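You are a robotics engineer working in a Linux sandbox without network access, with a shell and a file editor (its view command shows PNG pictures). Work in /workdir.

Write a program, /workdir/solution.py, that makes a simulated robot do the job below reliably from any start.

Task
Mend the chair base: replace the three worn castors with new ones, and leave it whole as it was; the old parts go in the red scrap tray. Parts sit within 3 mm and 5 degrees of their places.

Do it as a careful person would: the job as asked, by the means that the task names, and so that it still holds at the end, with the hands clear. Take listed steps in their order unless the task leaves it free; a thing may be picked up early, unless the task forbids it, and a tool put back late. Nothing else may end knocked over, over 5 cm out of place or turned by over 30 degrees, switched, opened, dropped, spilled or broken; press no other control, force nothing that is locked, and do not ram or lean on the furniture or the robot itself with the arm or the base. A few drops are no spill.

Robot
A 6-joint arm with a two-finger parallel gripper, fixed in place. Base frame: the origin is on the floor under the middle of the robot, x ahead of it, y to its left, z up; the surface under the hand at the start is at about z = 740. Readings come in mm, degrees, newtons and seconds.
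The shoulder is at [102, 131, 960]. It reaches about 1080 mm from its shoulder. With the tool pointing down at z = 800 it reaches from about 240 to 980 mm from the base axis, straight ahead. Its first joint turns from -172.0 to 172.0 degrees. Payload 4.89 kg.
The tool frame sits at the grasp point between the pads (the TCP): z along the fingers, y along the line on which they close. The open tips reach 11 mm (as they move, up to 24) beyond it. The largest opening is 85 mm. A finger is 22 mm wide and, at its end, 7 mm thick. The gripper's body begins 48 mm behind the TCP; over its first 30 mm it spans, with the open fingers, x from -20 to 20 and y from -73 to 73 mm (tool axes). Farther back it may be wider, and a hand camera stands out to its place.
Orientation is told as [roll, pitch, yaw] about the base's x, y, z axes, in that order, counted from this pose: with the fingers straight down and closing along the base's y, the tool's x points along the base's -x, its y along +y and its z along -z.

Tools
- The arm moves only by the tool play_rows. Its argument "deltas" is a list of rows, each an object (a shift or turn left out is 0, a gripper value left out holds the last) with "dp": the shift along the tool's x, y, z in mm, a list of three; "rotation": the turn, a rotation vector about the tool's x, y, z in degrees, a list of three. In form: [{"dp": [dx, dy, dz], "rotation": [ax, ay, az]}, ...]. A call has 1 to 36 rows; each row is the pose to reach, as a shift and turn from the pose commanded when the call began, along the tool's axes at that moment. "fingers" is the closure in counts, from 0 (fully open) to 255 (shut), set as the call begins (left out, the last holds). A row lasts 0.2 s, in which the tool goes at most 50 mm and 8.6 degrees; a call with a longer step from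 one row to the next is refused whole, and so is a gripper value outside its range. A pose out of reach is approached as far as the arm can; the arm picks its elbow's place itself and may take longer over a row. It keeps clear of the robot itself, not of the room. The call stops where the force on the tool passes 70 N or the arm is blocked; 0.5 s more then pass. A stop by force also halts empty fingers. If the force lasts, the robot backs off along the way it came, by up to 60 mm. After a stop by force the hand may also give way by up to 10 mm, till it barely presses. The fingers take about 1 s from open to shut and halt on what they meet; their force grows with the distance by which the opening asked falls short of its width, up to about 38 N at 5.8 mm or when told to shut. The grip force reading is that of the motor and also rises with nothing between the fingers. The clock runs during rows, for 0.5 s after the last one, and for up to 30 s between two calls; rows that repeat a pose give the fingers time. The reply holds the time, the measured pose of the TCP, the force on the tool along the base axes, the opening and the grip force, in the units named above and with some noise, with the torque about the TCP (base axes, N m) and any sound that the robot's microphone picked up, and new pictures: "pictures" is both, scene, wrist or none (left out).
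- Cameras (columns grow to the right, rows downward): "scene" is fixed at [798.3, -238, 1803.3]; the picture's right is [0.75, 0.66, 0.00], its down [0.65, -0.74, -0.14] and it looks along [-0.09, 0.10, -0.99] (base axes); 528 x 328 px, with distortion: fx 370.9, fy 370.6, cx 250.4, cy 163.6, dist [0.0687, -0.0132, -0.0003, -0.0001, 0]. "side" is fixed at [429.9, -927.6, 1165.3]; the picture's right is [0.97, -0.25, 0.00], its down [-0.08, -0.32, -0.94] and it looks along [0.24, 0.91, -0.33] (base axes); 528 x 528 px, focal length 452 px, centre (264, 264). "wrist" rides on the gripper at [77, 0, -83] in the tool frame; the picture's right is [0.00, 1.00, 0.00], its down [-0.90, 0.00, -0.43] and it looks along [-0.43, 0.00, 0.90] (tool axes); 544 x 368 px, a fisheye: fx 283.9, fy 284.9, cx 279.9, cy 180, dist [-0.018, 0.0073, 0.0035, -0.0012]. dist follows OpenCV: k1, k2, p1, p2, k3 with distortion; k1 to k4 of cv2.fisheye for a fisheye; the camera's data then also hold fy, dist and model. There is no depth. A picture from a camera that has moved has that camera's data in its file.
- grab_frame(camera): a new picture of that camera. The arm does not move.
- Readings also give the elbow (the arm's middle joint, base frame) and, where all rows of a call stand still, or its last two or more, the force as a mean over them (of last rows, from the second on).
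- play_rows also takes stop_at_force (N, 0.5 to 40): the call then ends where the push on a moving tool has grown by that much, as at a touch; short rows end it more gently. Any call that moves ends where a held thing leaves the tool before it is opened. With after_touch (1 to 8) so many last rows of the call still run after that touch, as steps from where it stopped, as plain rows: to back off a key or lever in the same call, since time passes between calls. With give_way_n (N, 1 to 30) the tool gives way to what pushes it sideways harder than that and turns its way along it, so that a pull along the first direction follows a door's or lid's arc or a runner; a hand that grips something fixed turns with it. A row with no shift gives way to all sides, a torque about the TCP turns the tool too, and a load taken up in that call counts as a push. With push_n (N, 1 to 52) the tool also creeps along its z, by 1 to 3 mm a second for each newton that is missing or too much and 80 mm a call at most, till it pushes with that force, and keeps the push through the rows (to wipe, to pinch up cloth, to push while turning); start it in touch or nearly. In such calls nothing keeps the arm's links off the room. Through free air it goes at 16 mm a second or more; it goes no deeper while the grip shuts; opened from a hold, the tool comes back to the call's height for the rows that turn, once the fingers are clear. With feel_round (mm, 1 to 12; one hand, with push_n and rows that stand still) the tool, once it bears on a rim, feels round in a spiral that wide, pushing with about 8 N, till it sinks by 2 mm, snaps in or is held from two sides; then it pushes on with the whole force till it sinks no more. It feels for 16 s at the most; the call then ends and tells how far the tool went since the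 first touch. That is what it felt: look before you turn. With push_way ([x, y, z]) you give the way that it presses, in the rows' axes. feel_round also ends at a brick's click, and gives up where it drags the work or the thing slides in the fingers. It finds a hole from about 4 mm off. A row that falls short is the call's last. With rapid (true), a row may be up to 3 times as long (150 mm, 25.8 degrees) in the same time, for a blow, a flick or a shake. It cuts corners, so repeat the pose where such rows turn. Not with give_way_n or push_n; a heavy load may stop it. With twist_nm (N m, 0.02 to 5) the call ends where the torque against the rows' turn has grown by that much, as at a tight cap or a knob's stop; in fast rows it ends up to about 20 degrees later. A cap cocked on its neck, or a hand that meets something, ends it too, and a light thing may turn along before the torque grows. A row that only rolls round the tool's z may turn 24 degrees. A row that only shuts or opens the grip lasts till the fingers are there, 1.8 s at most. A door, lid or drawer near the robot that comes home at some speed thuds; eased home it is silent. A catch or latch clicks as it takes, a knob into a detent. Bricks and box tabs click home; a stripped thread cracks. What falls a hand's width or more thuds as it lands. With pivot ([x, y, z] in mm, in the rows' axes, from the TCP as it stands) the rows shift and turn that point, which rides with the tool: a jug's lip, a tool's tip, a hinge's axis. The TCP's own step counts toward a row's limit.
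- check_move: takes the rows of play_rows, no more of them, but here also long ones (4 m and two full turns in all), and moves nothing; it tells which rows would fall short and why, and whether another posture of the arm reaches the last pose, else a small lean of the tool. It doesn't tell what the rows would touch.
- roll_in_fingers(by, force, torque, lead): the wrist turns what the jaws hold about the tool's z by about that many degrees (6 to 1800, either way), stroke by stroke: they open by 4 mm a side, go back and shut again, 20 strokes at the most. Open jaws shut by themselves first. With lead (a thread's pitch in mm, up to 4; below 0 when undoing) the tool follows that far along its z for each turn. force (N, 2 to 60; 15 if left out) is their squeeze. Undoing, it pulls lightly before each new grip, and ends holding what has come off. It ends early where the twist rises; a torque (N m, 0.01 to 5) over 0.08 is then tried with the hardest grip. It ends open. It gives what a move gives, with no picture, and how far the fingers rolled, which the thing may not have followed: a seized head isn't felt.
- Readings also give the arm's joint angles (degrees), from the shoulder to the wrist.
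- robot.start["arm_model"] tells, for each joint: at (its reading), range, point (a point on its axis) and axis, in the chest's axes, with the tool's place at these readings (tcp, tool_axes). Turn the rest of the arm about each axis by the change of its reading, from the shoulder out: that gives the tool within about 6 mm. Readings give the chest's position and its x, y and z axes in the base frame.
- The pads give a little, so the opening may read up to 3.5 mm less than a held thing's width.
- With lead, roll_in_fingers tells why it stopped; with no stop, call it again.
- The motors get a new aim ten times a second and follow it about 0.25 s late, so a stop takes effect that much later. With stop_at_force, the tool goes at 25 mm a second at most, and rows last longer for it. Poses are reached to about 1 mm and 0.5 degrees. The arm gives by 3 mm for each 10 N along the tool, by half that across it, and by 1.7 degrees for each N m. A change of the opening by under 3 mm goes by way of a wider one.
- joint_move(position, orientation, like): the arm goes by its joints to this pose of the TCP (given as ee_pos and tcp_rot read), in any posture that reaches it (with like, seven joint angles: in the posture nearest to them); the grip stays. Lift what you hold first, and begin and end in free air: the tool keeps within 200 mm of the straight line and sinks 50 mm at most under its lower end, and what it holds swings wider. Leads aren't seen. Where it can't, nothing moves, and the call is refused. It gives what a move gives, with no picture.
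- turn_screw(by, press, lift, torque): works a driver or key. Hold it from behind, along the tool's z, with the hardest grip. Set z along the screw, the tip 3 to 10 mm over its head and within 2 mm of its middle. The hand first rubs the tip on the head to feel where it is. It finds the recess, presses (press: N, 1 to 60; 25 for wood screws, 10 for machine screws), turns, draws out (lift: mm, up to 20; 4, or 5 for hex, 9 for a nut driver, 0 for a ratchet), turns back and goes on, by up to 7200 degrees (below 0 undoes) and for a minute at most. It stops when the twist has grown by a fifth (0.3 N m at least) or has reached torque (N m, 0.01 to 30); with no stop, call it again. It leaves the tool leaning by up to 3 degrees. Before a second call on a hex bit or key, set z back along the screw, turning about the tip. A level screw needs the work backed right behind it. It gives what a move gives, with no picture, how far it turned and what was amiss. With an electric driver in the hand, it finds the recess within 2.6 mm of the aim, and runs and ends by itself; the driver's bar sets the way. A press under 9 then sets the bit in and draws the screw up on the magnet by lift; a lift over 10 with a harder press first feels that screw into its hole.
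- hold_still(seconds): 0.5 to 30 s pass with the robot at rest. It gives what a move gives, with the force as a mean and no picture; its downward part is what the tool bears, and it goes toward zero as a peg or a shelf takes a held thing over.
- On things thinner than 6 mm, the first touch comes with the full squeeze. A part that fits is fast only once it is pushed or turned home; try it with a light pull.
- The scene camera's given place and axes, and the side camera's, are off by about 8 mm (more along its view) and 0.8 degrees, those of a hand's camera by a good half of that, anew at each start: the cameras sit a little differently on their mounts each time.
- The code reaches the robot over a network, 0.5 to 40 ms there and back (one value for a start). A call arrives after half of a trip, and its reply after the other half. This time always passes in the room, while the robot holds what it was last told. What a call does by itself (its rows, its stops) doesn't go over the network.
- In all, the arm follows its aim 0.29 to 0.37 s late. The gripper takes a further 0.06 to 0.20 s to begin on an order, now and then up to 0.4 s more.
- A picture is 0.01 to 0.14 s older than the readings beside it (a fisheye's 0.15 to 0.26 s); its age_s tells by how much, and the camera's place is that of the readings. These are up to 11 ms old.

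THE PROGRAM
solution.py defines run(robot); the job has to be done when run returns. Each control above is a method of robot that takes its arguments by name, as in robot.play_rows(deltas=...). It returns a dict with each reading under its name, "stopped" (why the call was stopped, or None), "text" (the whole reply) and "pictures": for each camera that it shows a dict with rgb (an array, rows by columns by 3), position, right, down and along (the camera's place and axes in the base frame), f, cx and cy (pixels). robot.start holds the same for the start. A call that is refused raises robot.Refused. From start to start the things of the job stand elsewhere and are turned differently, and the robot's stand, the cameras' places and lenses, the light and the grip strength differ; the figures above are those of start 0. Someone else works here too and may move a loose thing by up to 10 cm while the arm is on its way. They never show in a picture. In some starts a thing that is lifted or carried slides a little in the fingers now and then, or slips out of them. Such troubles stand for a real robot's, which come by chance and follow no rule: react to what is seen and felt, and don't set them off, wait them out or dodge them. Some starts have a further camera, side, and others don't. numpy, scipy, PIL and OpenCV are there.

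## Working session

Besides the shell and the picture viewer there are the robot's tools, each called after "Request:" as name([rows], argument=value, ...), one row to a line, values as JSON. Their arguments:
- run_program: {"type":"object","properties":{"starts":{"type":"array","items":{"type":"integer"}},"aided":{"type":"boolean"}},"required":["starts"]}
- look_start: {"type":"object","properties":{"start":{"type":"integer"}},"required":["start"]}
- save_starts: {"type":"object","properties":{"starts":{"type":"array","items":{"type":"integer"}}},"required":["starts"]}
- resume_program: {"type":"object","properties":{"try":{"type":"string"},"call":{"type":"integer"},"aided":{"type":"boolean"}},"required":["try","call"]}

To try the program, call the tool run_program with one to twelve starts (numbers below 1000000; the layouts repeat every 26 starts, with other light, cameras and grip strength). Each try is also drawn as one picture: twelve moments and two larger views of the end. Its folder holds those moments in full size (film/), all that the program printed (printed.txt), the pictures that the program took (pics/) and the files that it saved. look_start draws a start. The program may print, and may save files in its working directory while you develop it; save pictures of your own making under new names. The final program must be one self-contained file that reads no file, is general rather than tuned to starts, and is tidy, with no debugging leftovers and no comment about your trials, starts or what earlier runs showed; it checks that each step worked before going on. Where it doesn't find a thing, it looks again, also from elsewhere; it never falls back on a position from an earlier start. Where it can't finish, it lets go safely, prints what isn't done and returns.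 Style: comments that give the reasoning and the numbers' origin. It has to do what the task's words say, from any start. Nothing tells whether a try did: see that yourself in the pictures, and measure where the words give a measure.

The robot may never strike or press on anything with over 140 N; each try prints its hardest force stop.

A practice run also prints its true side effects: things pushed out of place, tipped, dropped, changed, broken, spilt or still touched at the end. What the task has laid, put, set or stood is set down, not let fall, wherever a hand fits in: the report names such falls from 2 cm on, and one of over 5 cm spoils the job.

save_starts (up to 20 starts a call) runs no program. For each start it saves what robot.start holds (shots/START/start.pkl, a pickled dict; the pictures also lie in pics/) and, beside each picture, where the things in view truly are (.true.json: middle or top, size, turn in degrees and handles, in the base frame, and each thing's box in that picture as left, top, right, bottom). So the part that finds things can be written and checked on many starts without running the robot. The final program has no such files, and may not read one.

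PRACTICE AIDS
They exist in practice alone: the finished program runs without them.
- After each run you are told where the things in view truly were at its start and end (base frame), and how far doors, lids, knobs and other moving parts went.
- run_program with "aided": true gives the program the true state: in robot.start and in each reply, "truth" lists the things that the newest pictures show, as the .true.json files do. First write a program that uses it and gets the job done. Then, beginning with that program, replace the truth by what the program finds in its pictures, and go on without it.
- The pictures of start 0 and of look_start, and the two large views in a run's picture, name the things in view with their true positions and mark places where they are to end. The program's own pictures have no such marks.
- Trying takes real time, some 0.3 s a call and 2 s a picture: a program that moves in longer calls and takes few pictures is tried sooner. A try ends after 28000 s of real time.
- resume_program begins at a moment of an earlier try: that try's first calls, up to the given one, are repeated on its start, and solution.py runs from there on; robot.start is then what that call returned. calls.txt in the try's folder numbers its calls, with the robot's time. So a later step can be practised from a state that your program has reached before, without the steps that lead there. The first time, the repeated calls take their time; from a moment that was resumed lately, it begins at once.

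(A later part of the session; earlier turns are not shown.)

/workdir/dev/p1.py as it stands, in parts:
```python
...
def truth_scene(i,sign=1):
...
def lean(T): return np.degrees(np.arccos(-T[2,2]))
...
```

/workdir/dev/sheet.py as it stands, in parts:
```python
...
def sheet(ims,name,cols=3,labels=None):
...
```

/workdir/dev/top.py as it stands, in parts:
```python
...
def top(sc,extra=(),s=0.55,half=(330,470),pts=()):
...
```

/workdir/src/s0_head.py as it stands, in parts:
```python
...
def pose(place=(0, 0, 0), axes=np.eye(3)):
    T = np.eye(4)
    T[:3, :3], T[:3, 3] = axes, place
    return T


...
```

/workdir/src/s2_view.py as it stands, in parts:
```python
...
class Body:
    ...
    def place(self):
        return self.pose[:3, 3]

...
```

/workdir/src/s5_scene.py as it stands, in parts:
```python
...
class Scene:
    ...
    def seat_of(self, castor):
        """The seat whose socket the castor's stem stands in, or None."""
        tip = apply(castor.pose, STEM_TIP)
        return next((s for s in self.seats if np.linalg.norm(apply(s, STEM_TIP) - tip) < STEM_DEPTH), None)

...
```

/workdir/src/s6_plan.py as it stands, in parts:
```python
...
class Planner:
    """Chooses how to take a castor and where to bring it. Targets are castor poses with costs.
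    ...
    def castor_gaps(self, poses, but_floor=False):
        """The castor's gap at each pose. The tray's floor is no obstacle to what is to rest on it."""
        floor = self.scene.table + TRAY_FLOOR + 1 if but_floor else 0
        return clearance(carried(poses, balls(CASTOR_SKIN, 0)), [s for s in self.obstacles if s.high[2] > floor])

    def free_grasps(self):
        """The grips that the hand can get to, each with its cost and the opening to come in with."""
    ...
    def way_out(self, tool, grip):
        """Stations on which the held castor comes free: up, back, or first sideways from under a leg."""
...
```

```bash
cd /workdir; cat src/s4_find*
```

```text
# ---------------------------------------------------------------- finding things

def plane(middle, half, step, height):
    """A square grid of points at a height; rows run along y."""
    offsets = np.arange(-half, half + 0.1, step)
    x, y = np.meshgrid(middle[0] + offsets, middle[1] + offsets)
    return np.stack([x, y, np.full_like(x, height)], -1)


def best_matches(evidence, grid, step, size, stencil, angles, count=1):
    """The poses at which stencil(x, y), turned by one of the angles, best matches a map of evidence."""
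    local = plane((0, 0), step * np.ceil(size / step), step, 0)
    scores = []
    for angle in angles:
        q = local @ turn(angle * Z)
        kernel = stencil(q[..., 0], q[..., 1]).astype(np.float32)
        kernel = np.maximum(kernel, 0) / kernel[kernel > 0].sum() - np.minimum(kernel, 0) / kernel[kernel < 0].sum()
        scores.append(cv2.filter2D(evidence.astype(np.float32), -1, kernel, borderType=cv2.BORDER_REPLICATE))
    scores = np.array(scores)
    found = []
    for _ in range(count):
        k, row, column = np.unravel_index(scores.argmax(), scores.shape)
        found.append((scores[k, row, column], pose(grid[row, column], turn(angles[k] * Z))))
        scores[:, np.linalg.norm(grid - grid[row, column], axis=-1) < 100] = -1
    return found


def find_star(view, middle, half, table, count=1):
    """Likely poses of the chair base: five dark legs with brighter ground beside them."""
    def legs(x, y):
        radius = np.hypot(x, y)
        aside = abs(radius * np.sin(np.radians((np.degrees(np.arctan2(y, x)) + 36) % 72 - 36)))
        return ((aside < 12) * 1.0 - ((aside > 30) & (aside < 50))) * ((radius > 70) & (radius < 215))

    grid = plane(middle, half, 6, table + 80)
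    dark = 1 - np.clip(view.sample(view.bright, view.pixels(grid)) / view.level, 0.3, 0.9)
    dark[~view.sees(grid)] = 0.3
    return [(score, shifted(T, -80 * Z)) for score, T in
            best_matches(dark, grid, 6, 215, legs, np.arange(0, 72, 3), count)]


def is_red(rgb):
    return (rgb[..., 1] < 0.5 * rgb[..., 0]) & (rgb[..., 0] > 0.2)


def is_wood(rgb):
    red, green, blue = np.moveaxis(rgb, -1, 0)
    return (red > 0.6) & (green > 0.58 * red) & (green < 0.87 * red) & (blue < 0.68 * red)


def is_bare(rgb):
    """Table, in the light or in a soft shadow."""
    return (rgb.min(-1) > 0.82 * rgb.max(-1)) & (rgb.max(-1) > 0.5)


def table_colour(view, base):
    """The table's colour in this picture, read between the legs; it takes out the colour cast."""
    ring = apply(base.pose, [r * heading(a) for r in range(110, 330, 20) for a in range(0, 360, 8)])
    rgb = view.sample(view.rgb, view.pixels(ring[view.sees(ring, base.solids())]))
    rgb = rgb[(rgb.min(1) > 0.62 * rgb.max(1)) & (rgb.max(1) > 0.6 * view.level)]
    return np.median(rgb, 0) if len(rgb) > 20 else view.white


def colour_map(views, grid, test, hiding):
    """For each grid point: the share of the views in which it passes the test, and how many saw it."""
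    passed, seen = np.zeros(grid.shape[:-1]), np.zeros(grid.shape[:-1])
    for view in views:
        ok = view.sees(grid, hiding)
        passed += ok & test(view.sample(view.rgb, view.pixels(grid)) / view.white)
        seen += ok
    return passed / np.maximum(seen, 1), seen


def find_top(views, hub, hiding):
    """The space over the table: the rectangle round the hub at whose sides the bare ends most sharply."""
    grid = plane(hub, 720, 6, hub[2])
    share, seen = colour_map(views, grid, is_bare, hiding)
    # Tray and rack tell nothing about the rim.
    seen[colour_map(views, grid, lambda rgb: is_red(rgb) | is_wood(rgb), hiding)[0] > 0] = 0
    radii = np.arange(LEG_LENGTH, 620, 3)
    bands = box(radii, np.arange(-240, 241, 12), [0]).reshape(len(radii), -1, 3)
    sides = []
    for angle in range(360):
        column, row = np.moveaxis(np.round((bands @ turn(-angle * Z))[..., :2] / 6).astype(int) + 120, -1, 0)
        bare = (share[row, column] > 0.9).sum(1) / np.maximum((seen[row, column] > 0).sum(1), 1)
        # A side that meets a grey wall shows no rim; it is put at the end of the search.
        rim = np.argmax(np.append(bare[3:-3] < 0.25, True)) + 2
        sides.append((radii[rim], bare[rim - 2] - bare[rim + 2]))
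    rims, drops = np.reshape(np.transpose(sides), (2, 4, 90))
    angle = drops.sum(0).argmax()
    ahead, left, behind, right = rims[:, angle]
    return Solid(box([-behind, ahead], [-right, left], [-900, 900])).at(pose(hub, turn(angle * Z)))


def find_block(views, grid, top, hiding, test, size, shape, bulk):
    """The tray or the rack, by its colour and size; None if nothing fits. The grid lies on the table."""
    def slab(x, y):
        beyond = np.maximum(abs(x) - size[0], abs(y) - size[1])
        return (beyond < 0) * 1.0 - ((beyond > 8) & (beyond < 30))

    share = colour_map(views, grid + size[2] * Z, test, hiding)[0] * (top.distance(grid) < 40)
    tries = [(0, None)]
    for score, T in best_matches(share ** 2, grid, 6, size[0] + 45, slab, np.arange(0, 180, 4), 2):
        # The match may be a centimetre off, and a fit may then catch on the rim's inner edge.
        for start in (0 * X, 9 * Y, -9 * Y, 9 * X, -9 * X):
            if score > 0.25 and best_of(tries)[0] < 0.7:
                body = Body(T @ pose(start), shape, bulk)
                fit([body], views, hiding, (8, 6, 4, 3, 2), ON_TABLE)
                tries.append((support(body, views, hiding, 2)[0], body))
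    share, body = best_of(tries)
    return body if share > 0.4 else None


def darkness(view, points, solids):
    """1 where the picture is black as a new castor, -1 where clearly not, 0 where it cannot tell.

    Lit black plastic has up to 60 % of the table's brightness, as a shadow has, but it is bluer.
    """
    flat = points.reshape(-1, 3)
    rgb = view.sample(view.rgb, view.pixels(flat)) / view.white
    dark = np.clip((0.55 - rgb.max(1) - 6 * np.clip(rgb[:, 0] - rgb[:, 2], -0.02, 0.1)) / 0.15, -1, 1)
    ok = view.sees(flat, [s for s in solids if s.tone in (Solid.PALE, Solid.WARM)])
    ok[ok] = np.isinf(first_hit([s for s in solids if s.tone in (Solid.DARK, None)], view.eye,
                                unit(flat[ok] - view.eye)))
    return (dark * ok).reshape(points.shape[:-1]), ok.reshape(points.shape[:-1])


def greyness(view, points, solids):
    """As darkness, for a worn castor: it is all that is neither smooth like the table, nor red, nor wood."""
    flat = points.reshape(-1, 3)
    uv = view.pixels(flat)
    rgb = view.sample(view.rgb, uv) / view.white
    grey = np.where(is_red(rgb) | is_wood(rgb), -1, 2 * view.sample(view.roughness, uv) - 0.5)
    ok = view.sees(flat, solids)
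    # The outlines of other things behind it are rough too, but red does not count anyway.
    ok[ok] = np.isinf(first_hit([s for s in solids if s.tone != Solid.WARM], view.eye, unit(flat[ok] - view.eye)))
    return (grey * ok).reshape(points.shape[:-1]), ok.reshape(points.shape[:-1])


def spots(shape, views, grid, top, solids):
    """Places, likeliest first, that look like such a castor from all sides without a known reason."""
    grids = np.array([grid + height * Z for height in (28, 56)])     # a castor's middle on table and rack
    disc = cv2.getStructuringElement(cv2.MORPH_ELLIPSE, (9, 9)).astype(np.float32)
    votes = np.zeros(grids.shape[:-1])
    over = top.distance(grid) < 40
    for view in views:
        for k, level in enumerate(grids):
            value, known = np.zeros((2,) + over.shape)
            value[over], known[over] = (darkness if shape is NEW_SHAPE else greyness)(view, level[over], solids)
            if shape is WORN_SHAPE:
                # The floor is rough as well, so only what is seen against the table counts.
                behind = view.eye + (level - view.eye) * (view.eye[2] - grid[0, 0, 2]) / (view.eye[2] - level[0, 0, 2])
                value *= cv2.erode(known * (top.distance(behind) < -5), np.ones((3, 3)))
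            share = cv2.filter2D(value, -1, disc / disc.sum())
            votes[k] += np.minimum(share, 2 * share)
    votes *= top.distance(grid) < 10
    while votes.max() > 0.45:
        spot = grids[np.unravel_index(votes.argmax(), votes.shape)]
        votes[np.linalg.norm((grids - spot)[..., :2], axis=-1) < 42] = 0
        yield spot


def lying(tilt, yaw, lean=0.0):
    """The axes of a castor rolled by tilt from stem-down; with no lean its axle is level."""
    return turn(yaw * Z) @ turn(lean * X) @ turn(-tilt * Y)


@functools.lru_cache(maxsize=None)
def attitudes():
    """Attitudes to try, finely those in which a castor rests, and its origin's height in each."""
    rests = [(tilt, 0) for tilt in (12, *RESTS, 95, 175)] + [(40, 16), (40, -16), (0, 90), (0, -90)]
    turns = [lying(tilt, yaw, lean) for tilt, lean in rests for yaw in range(0, 360, 10)]
    turns += [lying(tilt, yaw, lean) for lean in (-60, -30, 0, 30, 60)
              for yaw in range(0, 360, 30) for tilt in range(0, 360, 30)]
    turns = np.array(turns)
    return turns, 1 - (CASTOR_SKIN @ turns[:, 2].T).min(0)


CELL, SHADOW, SLIDE = 2.0, 48, 18   # mm a cell; cells across a castor's shadow; cells it is slid each way


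def patch(view, middle, size):
    """The points of a square of cells through middle that faces the camera, and its axes."""
    ahead = unit(middle - view.eye)
    first = unit(np.cross(ahead, X if abs(ahead[0]) < 0.8 else Y))
    axes = np.column_stack([first, np.cross(ahead, first), ahead])
    offsets = (np.arange(size) - size // 2) * CELL
    return middle + offsets[None, :, None] * axes[:, 0] + offsets[:, None, None] * axes[:, 1], axes


def shadows(view, middle, axes, turns, parts=NEW_SHAPE[:5]):
    """Parts of a castor (its black ones if left out), at middle in each attitude, drawn on such a square."""
    masks = np.zeros((len(turns), SHADOW, SHADOW), np.uint8)
    far = np.linalg.norm(middle - view.eye)
    for solid in parts:
        q = solid.corners @ (axes.T @ turns).transpose(0, 2, 1)
        # OpenCV fills half a cell beyond the corners that it is given.
        flat = q[..., :2] * far / (far + q[..., 2:]) / CELL
        flat -= 0.5 * unit(flat - flat.mean(1, keepdims=True))
        for mask, corners in zip(masks, (16 * (flat + SHADOW // 2)).astype(np.int32)):
            cv2.fillConvexPoly(mask, cv2.convexHull(corners), 255, cv2.LINE_AA, 4)
    return masks.astype(np.float32) / 255


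def blackness(T, views, solids):
    """How black the pictures are where a castor at T would be, from -1 (not at all) to 1."""
    gained = possible = 0
    for view in views:
        points, axes = patch(view, T[:3, 3], SHADOW)
        (dark, known), mask = darkness(view, points, solids), shadows(view, T[:3, 3], axes, T[None, :3, :3])[0]
        gained += (dark * mask).sum()
        possible += (known * mask).sum()
    return gained / max(possible, 150)


def grain(image, full):
    """Which way edges run, whichever side is brighter: the doubled angle's cosine and sine, faded below full."""
    down, across = np.gradient(image, axis=(-2, -1))
    return np.array([across ** 2 - down ** 2, 2 * across * down]) / (across ** 2 + down ** 2 + full ** 2)


def clues(shape, view, spot, turns, solids):
    """Pairs of a map round the spot and a stencil for each attitude, whose product is high at the true pose."""
    points, axes = patch(view, spot, SHADOW + 2 * SLIDE)
    value, known = (darkness if shape is NEW_SHAPE else greyness)(view, points, solids)
    known = cv2.erode(known.astype(np.uint8), np.ones((3, 3)))
    bright, blue = np.moveaxis(view.sample(view.channels, view.pixels(points)) / view.level, -1, 0)
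    if shape is WORN_SHAPE:
        masks = shadows(view, spot, axes, turns, shape)
        return axes, [(0.1 * value, masks), *zip(known * grain(blue, 0.02), grain(masks, 0.3))]
    # Black gets brighter outwards, and the flow across an outline is the sum of the divergence within.
    slope = np.array(np.gradient(bright))
    slope *= known / np.hypot(np.hypot(*slope), 0.08)
    flow = np.gradient(slope[0], axis=0) + np.gradient(slope[1], axis=1)
    return axes, [(value + 15 * flow, shadows(view, spot, axes, turns))]


def guesses(shape, spot, views, solids, table, count):
    """Castor poses near a spot that fit the pictures best; no two of them alike."""
    turns, heights = attitudes()
    steps = np.arange(-22, 23, 2.0)
    # It lies on the table, or higher up where the rack or the tray bears it.
    moves = box(steps, steps, (0, 5, 11, 19, 28))
    rise = table + heights - spot[2]
    total = np.zeros((len(turns), len(moves)), np.float32)
    for view in views:
        axes, pairs = clues(shape, view, spot, turns, solids)
        scores = sum(stencils.reshape(len(turns), -1) @ np.lib.stride_tricks.sliding_window_view(
            clue.astype(np.float32), (SHADOW, SHADOW)).reshape(-1, SHADOW ** 2).T for clue, stencils in pairs)
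        column, row = (np.clip(np.round((moves @ axes[:, k] + rise[:, None] * axes[2, k]) / CELL).astype(np.int32),
                               -SLIDE, SLIDE) + SLIDE for k in (0, 1))
        total += np.take_along_axis(scores, row * (2 * SLIDE + 1) + column, 1)
    found = []
    for k in np.argsort(-total.max(1)):
        T = pose(spot + moves[total[k].argmax()] + rise[k] * Z, turns[k])
        if all(apart(T, other)[1] > 30 for other in found):
            found.append(T)
            if len(found) == count:
                break
    return found


def yellowness(castor, views, solids):
    """How yellow the pictures are on a worn castor's thread and stem, which tell its ends apart; 0 to 1."""
    marks = apply(castor.pose, np.concatenate([lathe([(25, -3.5), (25, 3.5)], axis=1, sides=12, arc=(25, 170)),
                                               lathe([(5.6, -40), (5.6, -47), (5.6, -54)], about=(STEM_X, 0, 0), sides=6)]))
    rgb = np.concatenate([v.sample(v.rgb, v.pixels(marks[v.sees(marks, solids + castor.solids())])) / v.white
                          for v in views])
    return ((rgb[:, 2] < 0.85 * rgb[:, 1]) & ~is_red(rgb)).sum() / max(len(rgb), 8)


def merit(castor, views, solids, table):
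    """How well the pictures bear a castor out, from 0 to 1; a right pose gets 0.7 or more."""
    black = blackness(castor.pose, views, solids)
    colour = np.clip(0.7 + 1.5 * (-black if castor.worn else black), 0, 1)
    if castor.worn:
        colour *= 0.8 + 0.3 * yellowness(castor, views, solids)
    sunk = max(table - 3 - apply(castor.pose, CASTOR_SKIN)[:, 2].min(), 0)
    return support(castor, views, solids)[0] * colour * np.exp(-sunk / 5)


def in_line(solids, views, spot):
    """The solids that lie near a sight line to the spot."""
    return [s for s in solids if any(
        np.linalg.norm(np.cross(s.middle - v.eye, unit(spot - v.eye))) < s.radius + 120 for v in views)]


def fitted(shape, T, views, solids, table):
    """The merit of a castor fitted from T on, and that castor."""
    castor = Body(T, shape, CASTOR_BULK)
    fit([castor], views, solids, (5, 4, 3, 2, 2))
    return merit(castor, views, solids, table), castor


def find_castor(shape, spot, views, solids, table, known=None):
    """The castor that best explains the pictures near a spot, with its merit. A known pose has a head start."""
    solids = in_line(solids, views, spot)
    found = []
    if known is not None:
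        worth, castor = fitted(shape, known, views, solids, table)
        found.append((worth + 0.05 * (worth > 0.55), castor))
    if not found or found[0][0] < 0.8:
        found += [fitted(shape, T, views, solids, table) for T in guesses(shape, spot, views, solids, table, 8)]
        # A fit may have stuck halfway, so the best one is begun once more.
        found.append(fitted(shape, best_of(found)[1].pose, views, solids, table))
    return best_of(found)


def find_seated(place, views, others, rises=(0,)):
    """The castor, black or grey, whose stem stands at place (at its axle's height); None if there is none."""
    # Whichever way it faces, its wheels cover the stem's axis.
    dark, known = np.sum([darkness(view, place + box(*[(-4, 4)] * 3), others) for view in views], axis=(0, 2))
    shape = NEW_SHAPE if dark > 0.2 * known else WORN_SHAPE
    tries = [Body(pose(place + rise * Z, turn(yaw * Z)) @ pose(-STEM_X * X), shape, CASTOR_BULK)
             for rise in rises for yaw in range(0, 360, 15)]
    near = [s for s in others if np.linalg.norm(s.middle - place) < s.radius + 120]
    castor = max(tries, key=lambda c: support(c, views, near, 2.5)[0])
    fit([castor], views, others, (4, 3, 2), UPRIGHT)
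    return castor if support(castor, views, others)[0] > 0.45 else None


def find_held(castor, view, tool, others):
    """Moves a held castor to where the picture shows it, and tells how well that bears it out.

    Between the pads it can only slide and swivel. All such moves are scored by how steeply the
    picture changes across the outline, and the best few are fitted; small moves are preferred.
    """
    was, axes = castor.pose, tool[:3, :3]
    slides = box(np.arange(-16, 16.1, 1), [0], np.arange(-16, 16.1, 1.6)) @ axes.T
    soft = cv2.GaussianBlur(view.channels, (0, 0), 1.0) / view.level
    slopes = np.dstack(np.gradient(soft, axis=(1, 0)))
    tries = []
    for swivel in range(-28, 29, 4):
        castor.pose = nudged(was, np.r_[0, 0, 0, swivel * axes[:, 1]])
        p, normal, tone = outline(view, castor.solids(), others, 5.0)
        if len(p) > 20:
            slope = view.sample(slopes, view.pixels(p + slides[:, None]))
            across = slope[..., :2] * normal[:, :1] + slope[..., 2:] * normal[:, 1:]
            across = np.where(tone == Solid.DARK, across[..., 0], abs(across[..., 1]))
            score = np.tanh(across / 0.04).mean(1)
            tries.append((score.max(), shifted(castor.pose, slides[score.argmax()])))
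    found = []
    for T in [was] + [T for _, T in sorted(tries, key=lambda pair: -pair[0])[:4]]:
        castor.pose = T
        fit([castor], [view], others, (3, 2, 2), IN_HAND, axes=axes)
        found.append((support(castor, [view], others)[0] - np.dot(apart(castor.pose, was), (0.004, 0.007)), castor.pose))
    share, castor.pose = best_of(found)
    return share
```

```bash
cd /workdir; cat dev/build.sh dev/wrap.py dev/tr.sh dev/ed.py dev/lib.py dev/p1.py dev/top.py; ls dev; ls
```

```text
#!/bin/bash
# build.sh [extra dev file appended]
cd /workdir; cat src/s[0-9]*.py $1 > solution.py


import pickle, time, traceback
np.set_printoptions(precision=1, suppress=True, linewidth=160)
_LOG, _NOTES, _T0, _OUT = [], [], time.time(), open('trace.txt', 'w')
def say(*a): print('[%d %.0fs]' % (len(_LOG) - 1, time.time() - _T0), *a, file=_OUT, flush=True)
def tell(T):
    R = T[:3, :3]; return '%s yaw %.1f tilt %.1f lean %.1f' % ((T[:3, 3] - 17 * R[:, 2]).round(1), bearing(R[:, 0]), np.degrees(np.arccos(np.clip(R[2, 2], -1, 1))), np.degrees(np.arcsin(np.clip(R[2, 1], -1, 1))))
def near(T):
    c = T[:3, 3] - 17 * T[:3, 2]
    ts = [t for t in (_LOG[-1].get('truth') or []) if 'castor' in t['name'] and 'rack' not in t['name'] and 'centre' in t]
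    if not ts: return ''
    t = min(ts, key=lambda t: np.linalg.norm(t['centre'] - c)); return '| true d=%s yaw %s tilt %s' % (c - t['centre'], t.get('yaw'), t.get('tilt'))
class Recorder:
    def __init__(s, robot):
        s.r = robot; s.start = robot.start; s.Refused = robot.Refused; _LOG.append(robot.start)
    def __getattr__(s, name):
        def call(**kw):
            d = getattr(s.r, name)(**kw); d = dict(d); d['asked'] = (name, kw); _LOG.append(d)
            if 'feel_round' in kw: say('   FEEL', [l for l in d['text'].splitlines() if not l.startswith(('t:','ee_','tcp','joint','elbow','chest','grip','grasp','wrist','ft_'))])
            if d.get('stopped') or d.get('heard'): say('   stop:', 'guard' if 'as much as was asked' in str(d.get('stopped')) else d.get('stopped'), '| heard', d.get('heard'), 'at', d.get('ee_pos'), 'F', d.get('ft_force'), 'w', d.get('grip_width'))
            return d
        return call
def state(sc):
    b = lambda x: None if x is None else x.pose.copy()
    return dict(call=len(_LOG) - 1, base=b(sc.base), tray=b(sc.tray), rack=b(sc.rack), castors=[(c.pose.copy(), c.worn) for c in sc.castors], seats=list(sc.seats), bare=sc.bare,
                top=None if sc.top is None else sc.top.corners, mishaps=list(sc.mishaps), taken=sc.taken and sc.taken.worn, mount=sc.arm.mount[0].copy(), held=sc.arm.held, tool=sc.arm.pose, aim=sc.arm.aim, width=sc.arm.width)
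def hook(cls, name, after=None):
    f = getattr(cls, name)
    def g(self, *a, **k):
        sc = getattr(self, 'scene', self); st = state(sc); st['name'] = name; st['args'] = [x.pose.copy() if isinstance(x, Body) else x if isinstance(x, np.ndarray) else None for x in a]; _NOTES.append(st)
        try: r = f(self, *a, **k)
        except Trouble as t:
            say(name, 'TROUBLE', t); raise
        st['after'] = state(sc)
        if after: after(self, st, r, *a, **k)
        return r
    setattr(cls, name, g)
def _loose(sc, st, r, *a):
    say('stock: base', sc.base.place, 'mount', sc.arm.mount[0][:3, 3], 'tray', sc.tray.place, 'top', sc.top.low[:2], sc.top.high[:2], 'rack', sc.rack and sc.rack.place, 'bare', len(sc.bare))
    for c in sc.castors:
        if sc.seat_of(c) is None: say('   ', 'worn' if c.worn else 'new', tell(c.pose))
    say('    seated', [('W' if c.worn else 'N') + '%.1f/%.1f' % apart(c.pose, sc.seat_of(c)) for c in sc.castors if sc.seat_of(c) is not None])
def _lean(T): return np.degrees(np.arccos(-T[2, 2]))
def _plan(j, st, p, c, *a):
    say('plan', c.place, 'none' if p is None else 'c%.1f g%.1f w%d/%s lean %.0f>%.0f out%d tilt>%.0f' % (p.cost, p.grip.cost, p.grip.width, p.opening, _lean(c.pose @ p.grip.tool), _lean(p.target @ p.grip.tool), len(p.way_out), np.degrees(np.arccos(min(p.target[2, 2], 1)))))
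def _held(sc, st, r):
    c = sc.taken
    D = sc.arm.held @ inverse(st['held']); say('in hand: shift', sc.arm.held[:3, 3] - st['held'][:3, 3], 'turn', turn_of(D[:3, :3]), 'tip', apply(sc.arm.held, STEM_TIP) - apply(st['held'], STEM_TIP), 'merit %.2f' % r, tell(c.pose), near(c.pose))
hook(Scene, 'take_stock', _loose); hook(Scene, 'find_loose'); hook(Job, 'plan_new', _plan); hook(Job, 'plan_worn', _plan); hook(Job, 'deliver'); hook(Job, 'stays', lambda j, st, r: say('stays', r, j.arm.force)); hook(Scene, 'measure_held', _held); hook(Scene, 'confirm_tray')
hook(Scene, 'measure', lambda sc, st, r, c: say('measured', len(r), tell(c.pose), near(c.pose)))
hook(Scene, 'confirm', lambda sc, st, r, c, v: say('confirmed', tell(c.pose), near(c.pose)))
hook(Job, 'take', lambda j, st, r, c, p, v: say('taken', 'worn' if c.worn else 'new', 'c%.1f g%.1f' % (p.cost, p.grip.cost), 'w', j.arm.width, 'lean %.0f' % _lean(j.arm.pose)))
hook(Job, 'let_go', lambda j, st, r, *a: say('let go', tell(st['tool'] @ st['held'])))
hook(Job, 'insert'); hook(Job, 'set_down')
for _n in ('check_seats',):
    if hasattr(Scene, _n): hook(Scene, _n)
_run = run
def run(robot):
    try: _run(Recorder(robot))
    except Exception: say(traceback.format_exc()); print(traceback.format_exc()[-600:])
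    finally:
        say('end, robot time', [d['t'] for d in _LOG if 't' in d][-1], 'pictures', sum(bool(d.get('pictures')) for d in _LOG))
        pickle.dump(_LOG, open('log.pkl', 'wb')); pickle.dump(_NOTES, open('notes.pkl', 'wb'))
#!/bin/bash
for r in "$@"; do echo "== $r"; grep -v "stop: guard | heard None" /workdir/runs/$r/trace.txt | grep -v "heard pop" | cut -c1-230; done
import sys
class F:
    def __init__(s,name):
        import glob
        s.p=(glob.glob(f'/workdir/src/{name}*.py') or [f'/workdir/dev/{name}.py'])[0]; s.s=open(s.p).read()
    def sub(s,a,b):
        assert s.s.count(a)==1,(s.s.count(a),a); s.s=s.s.replace(a,b); s.save(); return s
    def cut(s,a,b,new):
        i=s.s.index(a); j=s.s.index(b,i) if b else len(s.s); s.s=s.s[:i]+new+s.s[j:]; s.save(); return s
    def save(s): open(s.p,'w').write(s.s)
import glob as _g, sys, pickle, time, json
sys.path.insert(0,'/workdir/dev')
for _f in sorted(_g.glob('/workdir/src/s[0-9]*.py')): exec(compile(open(_f).read(),_f,'exec'))
from sheet import sheet,gam
np.set_printoptions(precision=2,suppress=True,linewidth=160)
def tcp(d): return pose(d['ee_pos'],Rotation.from_euler('xyz',d['tcp_rot'],degrees=True).as_matrix()@Arm.DOWN)
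def draw(v,solids,others=(),s=2,im=None,reach=2):
    if im is None: im=cv2.resize(gam(np.asarray(v.lens['rgb'])[:,:,::-1]),None,fx=s,fy=s,interpolation=cv2.INTER_CUBIC)
    p,n,t=outline(v,solids,others)
    if len(p):
        off,cl=edges(v,p,n,t,reach)
        for q,o,c in zip(v.pixels(p),off,cl): cv2.circle(im,(int((q[0]+.5)*s),int((q[1]+.5)*s)),1 if s>1.5 else 0,(0,255,0) if abs(o)<1 and c>.15 else (0,0,255),-1)
    return im
class Fake:
    class Refused(Exception): pass
    def __init__(s,start): s.start=start
def shot(i): return pickle.load(open(f'/workdir/shots/{i}/start.pkl','rb'))
def load(run):
    L=pickle.load(open(f'/workdir/runs/{run}/log.pkl','rb')); arm=Arm(Fake(L[0])); V=[]
    for n,d in enumerate(L[1:],1):
        if 'ee_pos' in d: arm.read(d)
        elif 'wrist' in d.get('pictures',{}):
            v=View(d['pictures']['wrist'],arm.mount,placed(finger_shapes(round(arm.width))+PALM,arm.pose)); v.tool=arm.pose; v.width=arm.width; v.truth=d.get('truth'); v.call=n; V.append(v)
    return L,arm,V
def tell(T):
    R=T[:3,:3]; return '%s yaw %.0f tilt %.1f lean %.0f'%((T[:3,3]-16.5*R[:,2]).round(1),bearing(R[:,0]),np.degrees(np.arccos(R[2,2])),np.degrees(np.arcsin(R[2,1])))
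def latest(start): return sorted(_g.glob(f'/workdir/runs/*_start{start}'))[-1].split('/')[-1]
def notes(run): return pickle.load(open(f'/workdir/runs/{run}/log.pkl','rb')),pickle.load(open(f'/workdir/runs/{run}/notes.pkl','rb'))
def restore(L,st):
    arm=Arm(Fake(L[0])); sc=Scene(arm); arm.mount[0]=st['mount']; arm.held=st['held']; arm.pose=st['tool']; arm.aim=st['aim']; arm.width=st['width']
    sc.base=Body(st['base'],BASE_SHAPE); sc.tray=None if st['tray'] is None else Body(st['tray'],TRAY_SHAPE,TRAY_BULK); sc.rack=None if st['rack'] is None else Body(st['rack'],RACK_SHAPE)
    sc.castors=[Body(T,WORN_SHAPE if w else NEW_SHAPE,CASTOR_BULK) for T,w in st['castors']]; sc.seats=st['seats']; sc.bare=st['bare']; sc.worn_count=3; sc.mishaps=st.get('mishaps',[])
    if st.get('top') is not None: sc.top=Solid(st['top'])
    if st.get('held') is not None: sc.taken=Body(st['tool']@st['held'],WORN_SHAPE if st.get('taken') else NEW_SHAPE,CASTOR_BULK)
    return sc
def view_at(L,n,sc,held=None):
    d=next(d for d in L[n::-1] if 'ee_pos' in d); T=tcp(d)
    v=View(L[n]['pictures']['wrist'],sc.arm.mount,placed(finger_shapes(round(d['grip_width']))+PALM+([] if held is None else placed(CASTOR_BULK,held)),T)); v.tool=T; v.width=d['grip_width']; v.truth=L[n].get('truth'); v.call=n
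    v.white=table_colour(v,sc.base); return v
def views_between(L,a,b,sc,held=None): return [view_at(L,n,sc,held) for n in range(a+1,b+1) if 'wrist' in (L[n].get('pictures') or {})]
from lib import *
import glob
def truth_scene(i,sign=1):
    T={}
    for f in glob.glob(f'/workdir/shots/{i}/pics/*.true.json'):
        for t in json.load(open(f))['things']:
            if 'centre' in t: T[(t['name'],tuple(t['centre']))]=t
    arm=Arm(Fake(shot(i))); sc=Scene(arm)
    seated=[t for t in T.values() if t['name'] in('castor','worn castor') and t['centre'][2]>840]
    hub=np.mean([t['centre'] for t in seated],0)+18*heading(seated[0]['yaw']); hub[2]=740
    d=np.array(seated[0]['centre'])+18*heading(seated[0]['yaw'])-hub
    sc.base=Body(pose(hub,turn(bearing(d)*Z)),BASE_SHAPE)
    for t in seated: sc.castors.append(Body(pose(np.array(t['centre'])+17.5*Z,turn(t['yaw']*Z)),WORN_SHAPE if 'worn' in t['name'] else NEW_SHAPE,CASTOR_BULK))
    sc.seats=[c.pose for c in sc.castors]
    for t in T.values():
        if t['name']=='red scrap tray': sc.tray=Body(pose((*t['centre'][:2],740),turn(t['yaw']*Z)),TRAY_SHAPE,TRAY_BULK)
        if t['name']=='castor rack': sc.rack=Body(pose((*t['centre'][:2],740),turn((t['yaw']+90)*Z)),RACK_SHAPE)
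        if t['name']=='castor' and t['centre'][2]<840:
            if t['tilt']==90: R=lying(0,t['yaw'],90*sign)
            elif t['tilt']==43: R=lying(40.8,t['yaw']+sign*13.4,16*sign); R=turn((t['yaw']-bearing(R[:,0]))*Z)@R
            else: R=lying(t['tilt'],t['yaw']+(180 if t['tilt']>90 else 0))
            sc.castors.append(Body(pose(np.array(t['centre'])+16.5*R[:,2]+.7*Z,R),NEW_SHAPE,CASTOR_BULK))
    v=View(shot(i)['pictures']['scene']); v.white=table_colour(v,sc.base); hid=sc.base.solids(); gr=plane(hub,660,6,740); top=Solid(box([-350,350],[-500,500],[-900,900])).at(pose(hub))
    if sc.tray is None: sc.tray=find_block([v],gr,top,hid,is_red,TRAY,TRAY_SHAPE,TRAY_BULK)
    if sc.rack is None: sc.rack=find_block([v],gr,top,hid,is_wood,RACK,RACK_SHAPE,None)
    g=plane((0,0),420,24,0).reshape(-1,3); g=g[(abs(g[:,1])<220)&(g[:,0]<350)]
    sc.bare=apply(pose(hub,turn(seated[0]['yaw']*Z)),g)
    return sc
def lean(T): return np.degrees(np.arccos(-T[2,2]))
def say(c,p): return 'none' if p is None else 'c%.1f w%d/%d lean %.0f>%.0f out%d tilt>%.0f'%(p.cost,p.grip.width,p.opening,lean(c.pose@p.grip.tool),lean(p.target@p.grip.tool),len(p.way_out),np.degrees(np.arccos(p.target[2,2])))
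def job_for(sc):
    j=Job(Fake(sc.arm.robot.start)); j.arm=sc.arm; j.scene=sc; return j
if __name__=='__main__':
  for i in map(int,sys.argv[2:]):
    sc=truth_scene(i,int(sys.argv[1])); j=job_for(sc); t0=time.time()
    sc.castors=[c for c in sc.castors if not c.worn]; print(i)
    for step in range(9):
        loose=[c for c in sc.castors if not c.worn and sc.seat_of(c) is None]
        if not loose: break
        t0=time.time(); c=j.most_urgent(loose); p=j.plan_new(c)
        if not p: print('    STUCK',[(np.degrees(np.arccos(c.pose[2,2])).round(),c.place.round()) for c in loose]); break
        if p.cost>1.2 or p.target[2,2]<.99: print('    tilt %3.0f r %3.0f:'%(np.degrees(np.arccos(c.pose[2,2])),np.linalg.norm((c.place-sc.base.place)[:2])),say(c,p),'g%.1f'%p.grip.cost,'%.1fs'%(time.time()-t0),flush=True)
        c.pose=p.target
from p1 import *
def top(sc,extra=(),s=0.55,half=(330,470),pts=()):
    R=turn((bearing(sc.seats[0][:3,0])+90)*Z); hub=sc.base.place
    im=np.full((int(2*half[1]*s),int(2*half[0]*s),3),225,np.uint8)
    px=lambda p:(((np.asarray(p)-hub)@R)[...,:2]*(s,-s)+(half[0]*s,half[1]*s)).astype(np.int32)
    def dr(solids,col,fill=True):
        for so in solids:
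            h=cv2.convexHull(px(so.corners))
            if fill: cv2.fillConvexPoly(im,h,col)
            cv2.polylines(im,[h],True,(0,0,0) if fill else col,1)
    if sc.tray: dr(sc.tray.solids(),(90,90,230))
    if sc.rack: dr(sc.rack.solids(),(110,180,220))
    for c in sc.castors:
        if sc.seat_of(c) is None: dr(sorted(c.solids(),key=lambda s:s.middle[2]),(170,170,170) if c.worn else (110,110,110))
    dr(sc.base.solids(),(200,60,0),False)
    for c in sc.castors:
        if sc.seat_of(c) is not None: dr(c.obstacles()[:1],(0,160,0),False)
    dr(extra,(255,0,255),False)
    for p in pts: cv2.circle(im,tuple(map(int,px(p))),1,(0,120,0),-1)
    for c in sc.castors:
        if sc.seat_of(c) is None and not c.worn: cv2.putText(im,'%.0f'%np.degrees(np.arccos(c.pose[2,2])),tuple(map(int,px(c.place)+(16,14))),0,.4,(0,0,200),1)
    return im
if __name__=='__main__':
    ids=list(map(int,sys.argv[1:])); sheet([top(truth_scene(i)) for i in ids],'a.png',5,ids)
a.png
a5.png
a9.png
b.png
base.py
build.sh
cal0.npy
cal0.py
ed.py
fitgeo.py
fitgeo2.py
geo.pkl
geo0.py
geo2.pkl
gt.pkl
l0
l1
lib.py
m_scene0.png
m_scene1.png
m_side0.png
m_wrist0.png
mont.py
o1.py
o2.py
o3.py
o4.py
o5.py
o6.py
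o7.py
p1.py
p2.py
p3.py
q1.py
q2.py
q3.py
rec.py
rect.py
sheet.py
t_collect.py
t_drop.py
t_survey.py
top.py
tr.sh
tt.py
w1.py
w10.py
w2.py
w3.py
w4.py
w5.py
w6.py
w7.py
w8.py
w9.py
wrap.py
dev
pics
runs
shots
solution.py
src
src_bak1
start0
```

```bash
cd /workdir/dev; export OMP_NUM_THREADS=1 OPENBLAS_NUM_THREADS=1; (time python p1.py 1 $(seq 0 25) > l0 2>&1) 2>/dev/null & (time python p1.py -1 $(seq 0 25) > l1 2>&1) ; wait; paste -d'\n' /dev/null; cat l0 | tr '\n' ' ' | sed 's/ \([0-9]\+\)     /\n\1 /g' | cut -c1-400; echo; echo; grep -B3 STUCK l1
```

```text
0     tilt  42 r 165: c3.1 w54/74 lean 19>19 out1 tilt>42 g1.2 1.9s
1 tilt  90 r 411: c1.6 w60/80 lean 30>60 out1 tilt>0 g0.7 6.3s     tilt 146 r 105: c5.1 w11/31 lean 41>34 out3 tilt>71 g1.6 2.1s
2 tilt  42 r 151: c2.8 w46/55 lean 52>10 out1 tilt>0 g0.7 5.6s     tilt 146 r 287: c5.1 w46/66 lean 6>23 out1 tilt>117 g0.7 2.0s     tilt 117 r 255: c1.4 w46/66 lean 57>60 out1 tilt>0 g0.1 0.4s
3 tilt  71 r 142: c2.9 w46/66 lean 19>48 out1 tilt>42 g0.7 1.3s 4
5 tilt 117 r 298: c3.2 w46/55 lean 7>39 out3 tilt>71 g0.1 8.3s     tilt 146 r 273: c3.0 w46/66 lean 26>49 out1 tilt>71 g0.1 7.0s     tilt 146 r 364: c2.9 w46/66 lean 16>59 out1 tilt>71 g0.1 1.6s
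6 tilt 146 r 378: c2.8 w46/66 lean 16>59 out1 tilt>71 g0.1 5.9s     tilt  90 r 172: c4.8 w54/74 lean 15>15 out3 tilt>90 g1.2 2.0s     tilt  90 r 190: c1.6 w60/80 lean 40>50 out1 tilt>0 g0.7 1.0s
7 tilt 146 r 237: c2.3 w46/66 lean 46>58 out1 tilt>42 g0.1 4.3s     STUCK [(np.float64(117.0), array([786., 191., 766.]))]
8 tilt 117 r 139: c3.6 w11/31 lean 12>34 out3 tilt>71 g1.6 6.5s     tilt 146 r 318: c4.8 w46/66 lean 4>33 out1 tilt>117 g0.7 1.5s     tilt 117 r 272: c1.4 w46/66 lean 57>60 out1 tilt>0 g0.1 0.3s
9 tilt  90 r 283: c1.9 w60/69 lean 30>60 out1 tilt>0 g0.6 13.2s     tilt  90 r 308: c4.3 w60/80 lean 0>0 out1 tilt>90 g0.6 8.0s     tilt  90 r 190: c1.6 w60/80 lean 30>60 out1 tilt>0 g0.7 4.5s     tilt 117 r 214: c5.9 w11/31 lean 45>45 out3 tilt>117 g1.6 1.6s     tilt 117 r 259: c1.4 w46/66 lean 57>60 out1 tilt>0 g0.1 0.3s
10 tilt 146 r 139: c4.6 w11/31 lean 41>34 out1 tilt>71 g1.6 9.0s     tilt  90 r 242: c4.8 w54/74 lean 15>15 out2 tilt>90 g1.2 5.2s     tilt  90 r 231: c1.8 w60/80 lean 40>50 out1 tilt>0 g0.7 4.2s     STUCK [(np.float64(42.0), array([ 678., -223.,  775.]))]
11 tilt 117 r 118: c4.0 w11/31 lean 12>34 out1 tilt>71 g1.6 4.9s     STUCK [(np.float64(42.0), array([ 895., -365.,  775.]))]
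12 tilt  90 r 327: c3.9 w60/80 lean 0>0 out1 tilt>90 g0.6 2.4s     tilt  90 r 358: c1.6 w60/80 lean 40>50 out1 tilt>0 g0.7 0.8s
13 tilt 146 r 118: c6.0 w11/20 lean 41>34 out3 tilt>71 g1.6 1.9s
14 tilt  71 r 273: c1.6 w46/66 lean 9>38 out2 tilt>42 g0.1 5.5s     tilt 117 r 148: c4.3 w11/20 lean 27>19 out3 tilt>71 g1.2 1.5s
15 tilt 146 r 362: c2.6 w46/66 lean 26>49 out1 tilt>71 g0.1 1.4s
16 tilt 117 r  99: c3.9 w11/31 lean 12>34 out1 tilt>71 g1.6 1.9s
17 tilt 117 r 264: c5.1 w54/74 lean 30>60 out3 tilt>90 g1.2 2.3s     tilt  90 r 353: c1.7 w60/80 lean 30>60 out1 tilt>0 g0.6 1.0s
18 tilt 146 r 261: c2.5 w46/66 lean 26>49 out1 tilt>71 g0.1 1.5s
19 tilt 146 r 298: c2.5 w46/66 lean 26>49 out1 tilt>71 g0.1 7.0s     tilt  43 r 158: c2.6 w54/74 lean 17>32 out1 tilt>42 g1.2 1.4s
20 tilt  90 r 297: c3.7 w54/74 lean 30>61 out1 tilt>42 g1.2 6.6s     tilt  71 r 398: c5.1 w46/66 lean 9>38 out1 tilt>42 g0.7 1.4s
21 tilt  42 r 159: c3.0 w54/74 lean 32>32 out1 tilt>42 g1.2 2.3s
22 tilt 117 r 153: c3.6 w11/31 lean 27>19 out3 tilt>71 g1.2 1.5s
23 tilt  43 r 148: c2.6 w54/74 lean 17>32 out1 tilt>42 g1.2 8.7s     tilt 117 r 253: c3.6 w11/31 lean 12>34 out3 tilt>71 g1.6 7.8s     tilt  90 r 197: c4.8 w54/74 lean 15>15 out3 tilt>90 g1.0 1.7s     tilt  90 r 255: c2.1 w60/80 lean 30>60 out1 tilt>0 g0.7 2.2s
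24 tilt 146 r 273: c3.5 w46/66 lean 16>59 out1 tilt>71 g0.1 6.6s     tilt  90 r 388: c6.0 w60/80 lean 0>0 out1 tilt>90 g0.6 2.1s     tilt  90 r 353: c5.9 w54/74 lean 30>62 out1 tilt>71 g1.2 2.0s
25 tilt 146 r 205: c2.9 w46/66 lean 46>58 out1 tilt>42 g0.1 6.6s     tilt 117 r  95: c4.4 w11/20 lean 31>24 out1 tilt>71 g1.6 1.5s 


    tilt 146 r 364: c2.9 w46/66 lean 16>59 out1 tilt>71 g0.1 1.5s
6
    tilt 146 r 378: c2.8 w46/66 lean 16>59 out1 tilt>71 g0.1 26.5s
    STUCK [(np.float64(90.0), array([455., -82., 764.]))]
7
    tilt 146 r 237: c2.3 w46/66 lean 46>58 out1 tilt>42 g0.1 4.8s
    STUCK [(np.float64(117.0), array([786., 191., 766.]))]
--
    tilt 146 r 139: c4.6 w11/31 lean 41>34 out1 tilt>71 g1.6 9.7s
    tilt  90 r 209: c4.3 w58/78 lean 15>15 out1 tilt>90 g1.0 6.2s
    tilt  90 r 231: c1.5 w60/80 lean 40>50 out1 tilt>0 g0.7 4.9s
    STUCK [(np.float64(42.0), array([ 678., -223.,  775.]))]
11
    tilt 117 r 118: c4.0 w11/31 lean 12>34 out1 tilt>71 g1.6 4.9s
    STUCK [(np.float64(42.0), array([ 895., -365.,  775.]))]
real	8m49.970s
user	8m46.879s
sys	0m0.459s
```

```bash
cd /workdir/dev; export OMP_NUM_THREADS=1 OPENBLAS_NUM_THREADS=1; cat > p4.py <<'E'
from top import *
cases=[(6,-1,(455,-82)),(7,1,(786,191)),(10,1,(678,-223)),(11,1,(895,-365))]
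ims=[]
for i,sign,xy in cases:
    sc=truth_scene(i,sign); sc.castors=[c for c in sc.castors if not c.worn]
    c=min(sc.castors,key=lambda c:np.linalg.norm(c.place[:2]-xy))
    sc.castors=[k for k in sc.castors if k is c or sc.seat_of(k) is not None]
    P=Planner(sc,c); G=P.free_grasps(); print(i,len(G),'gap',P.castor_gaps(c.pose[None]))
    for cost,g,o in sorted(G,key=lambda x:x[0])[:5]:
        w=P.way_out(c.pose@g.tool,g); print('   %.1f w%d lean %.0f'%(cost,g.width,lean(c.pose@g.tool)),w and len(w))
    ims.append(top(sc,s=0.8))
sheet(ims,'a.png',4,[c[0] for c in cases])
E
python p4.py
```

```text
6 78 gap [2.27]
   1.1 w54 lean 15 None
   1.1 w54 lean 15 None
   1.1 w54 lean 15 None
   1.1 w54 lean 15 None
   1.2 w54 lean 30 None
7 0 gap [-2.27]
10 0 gap [-0.41]
11 0 gap [18.82]
```

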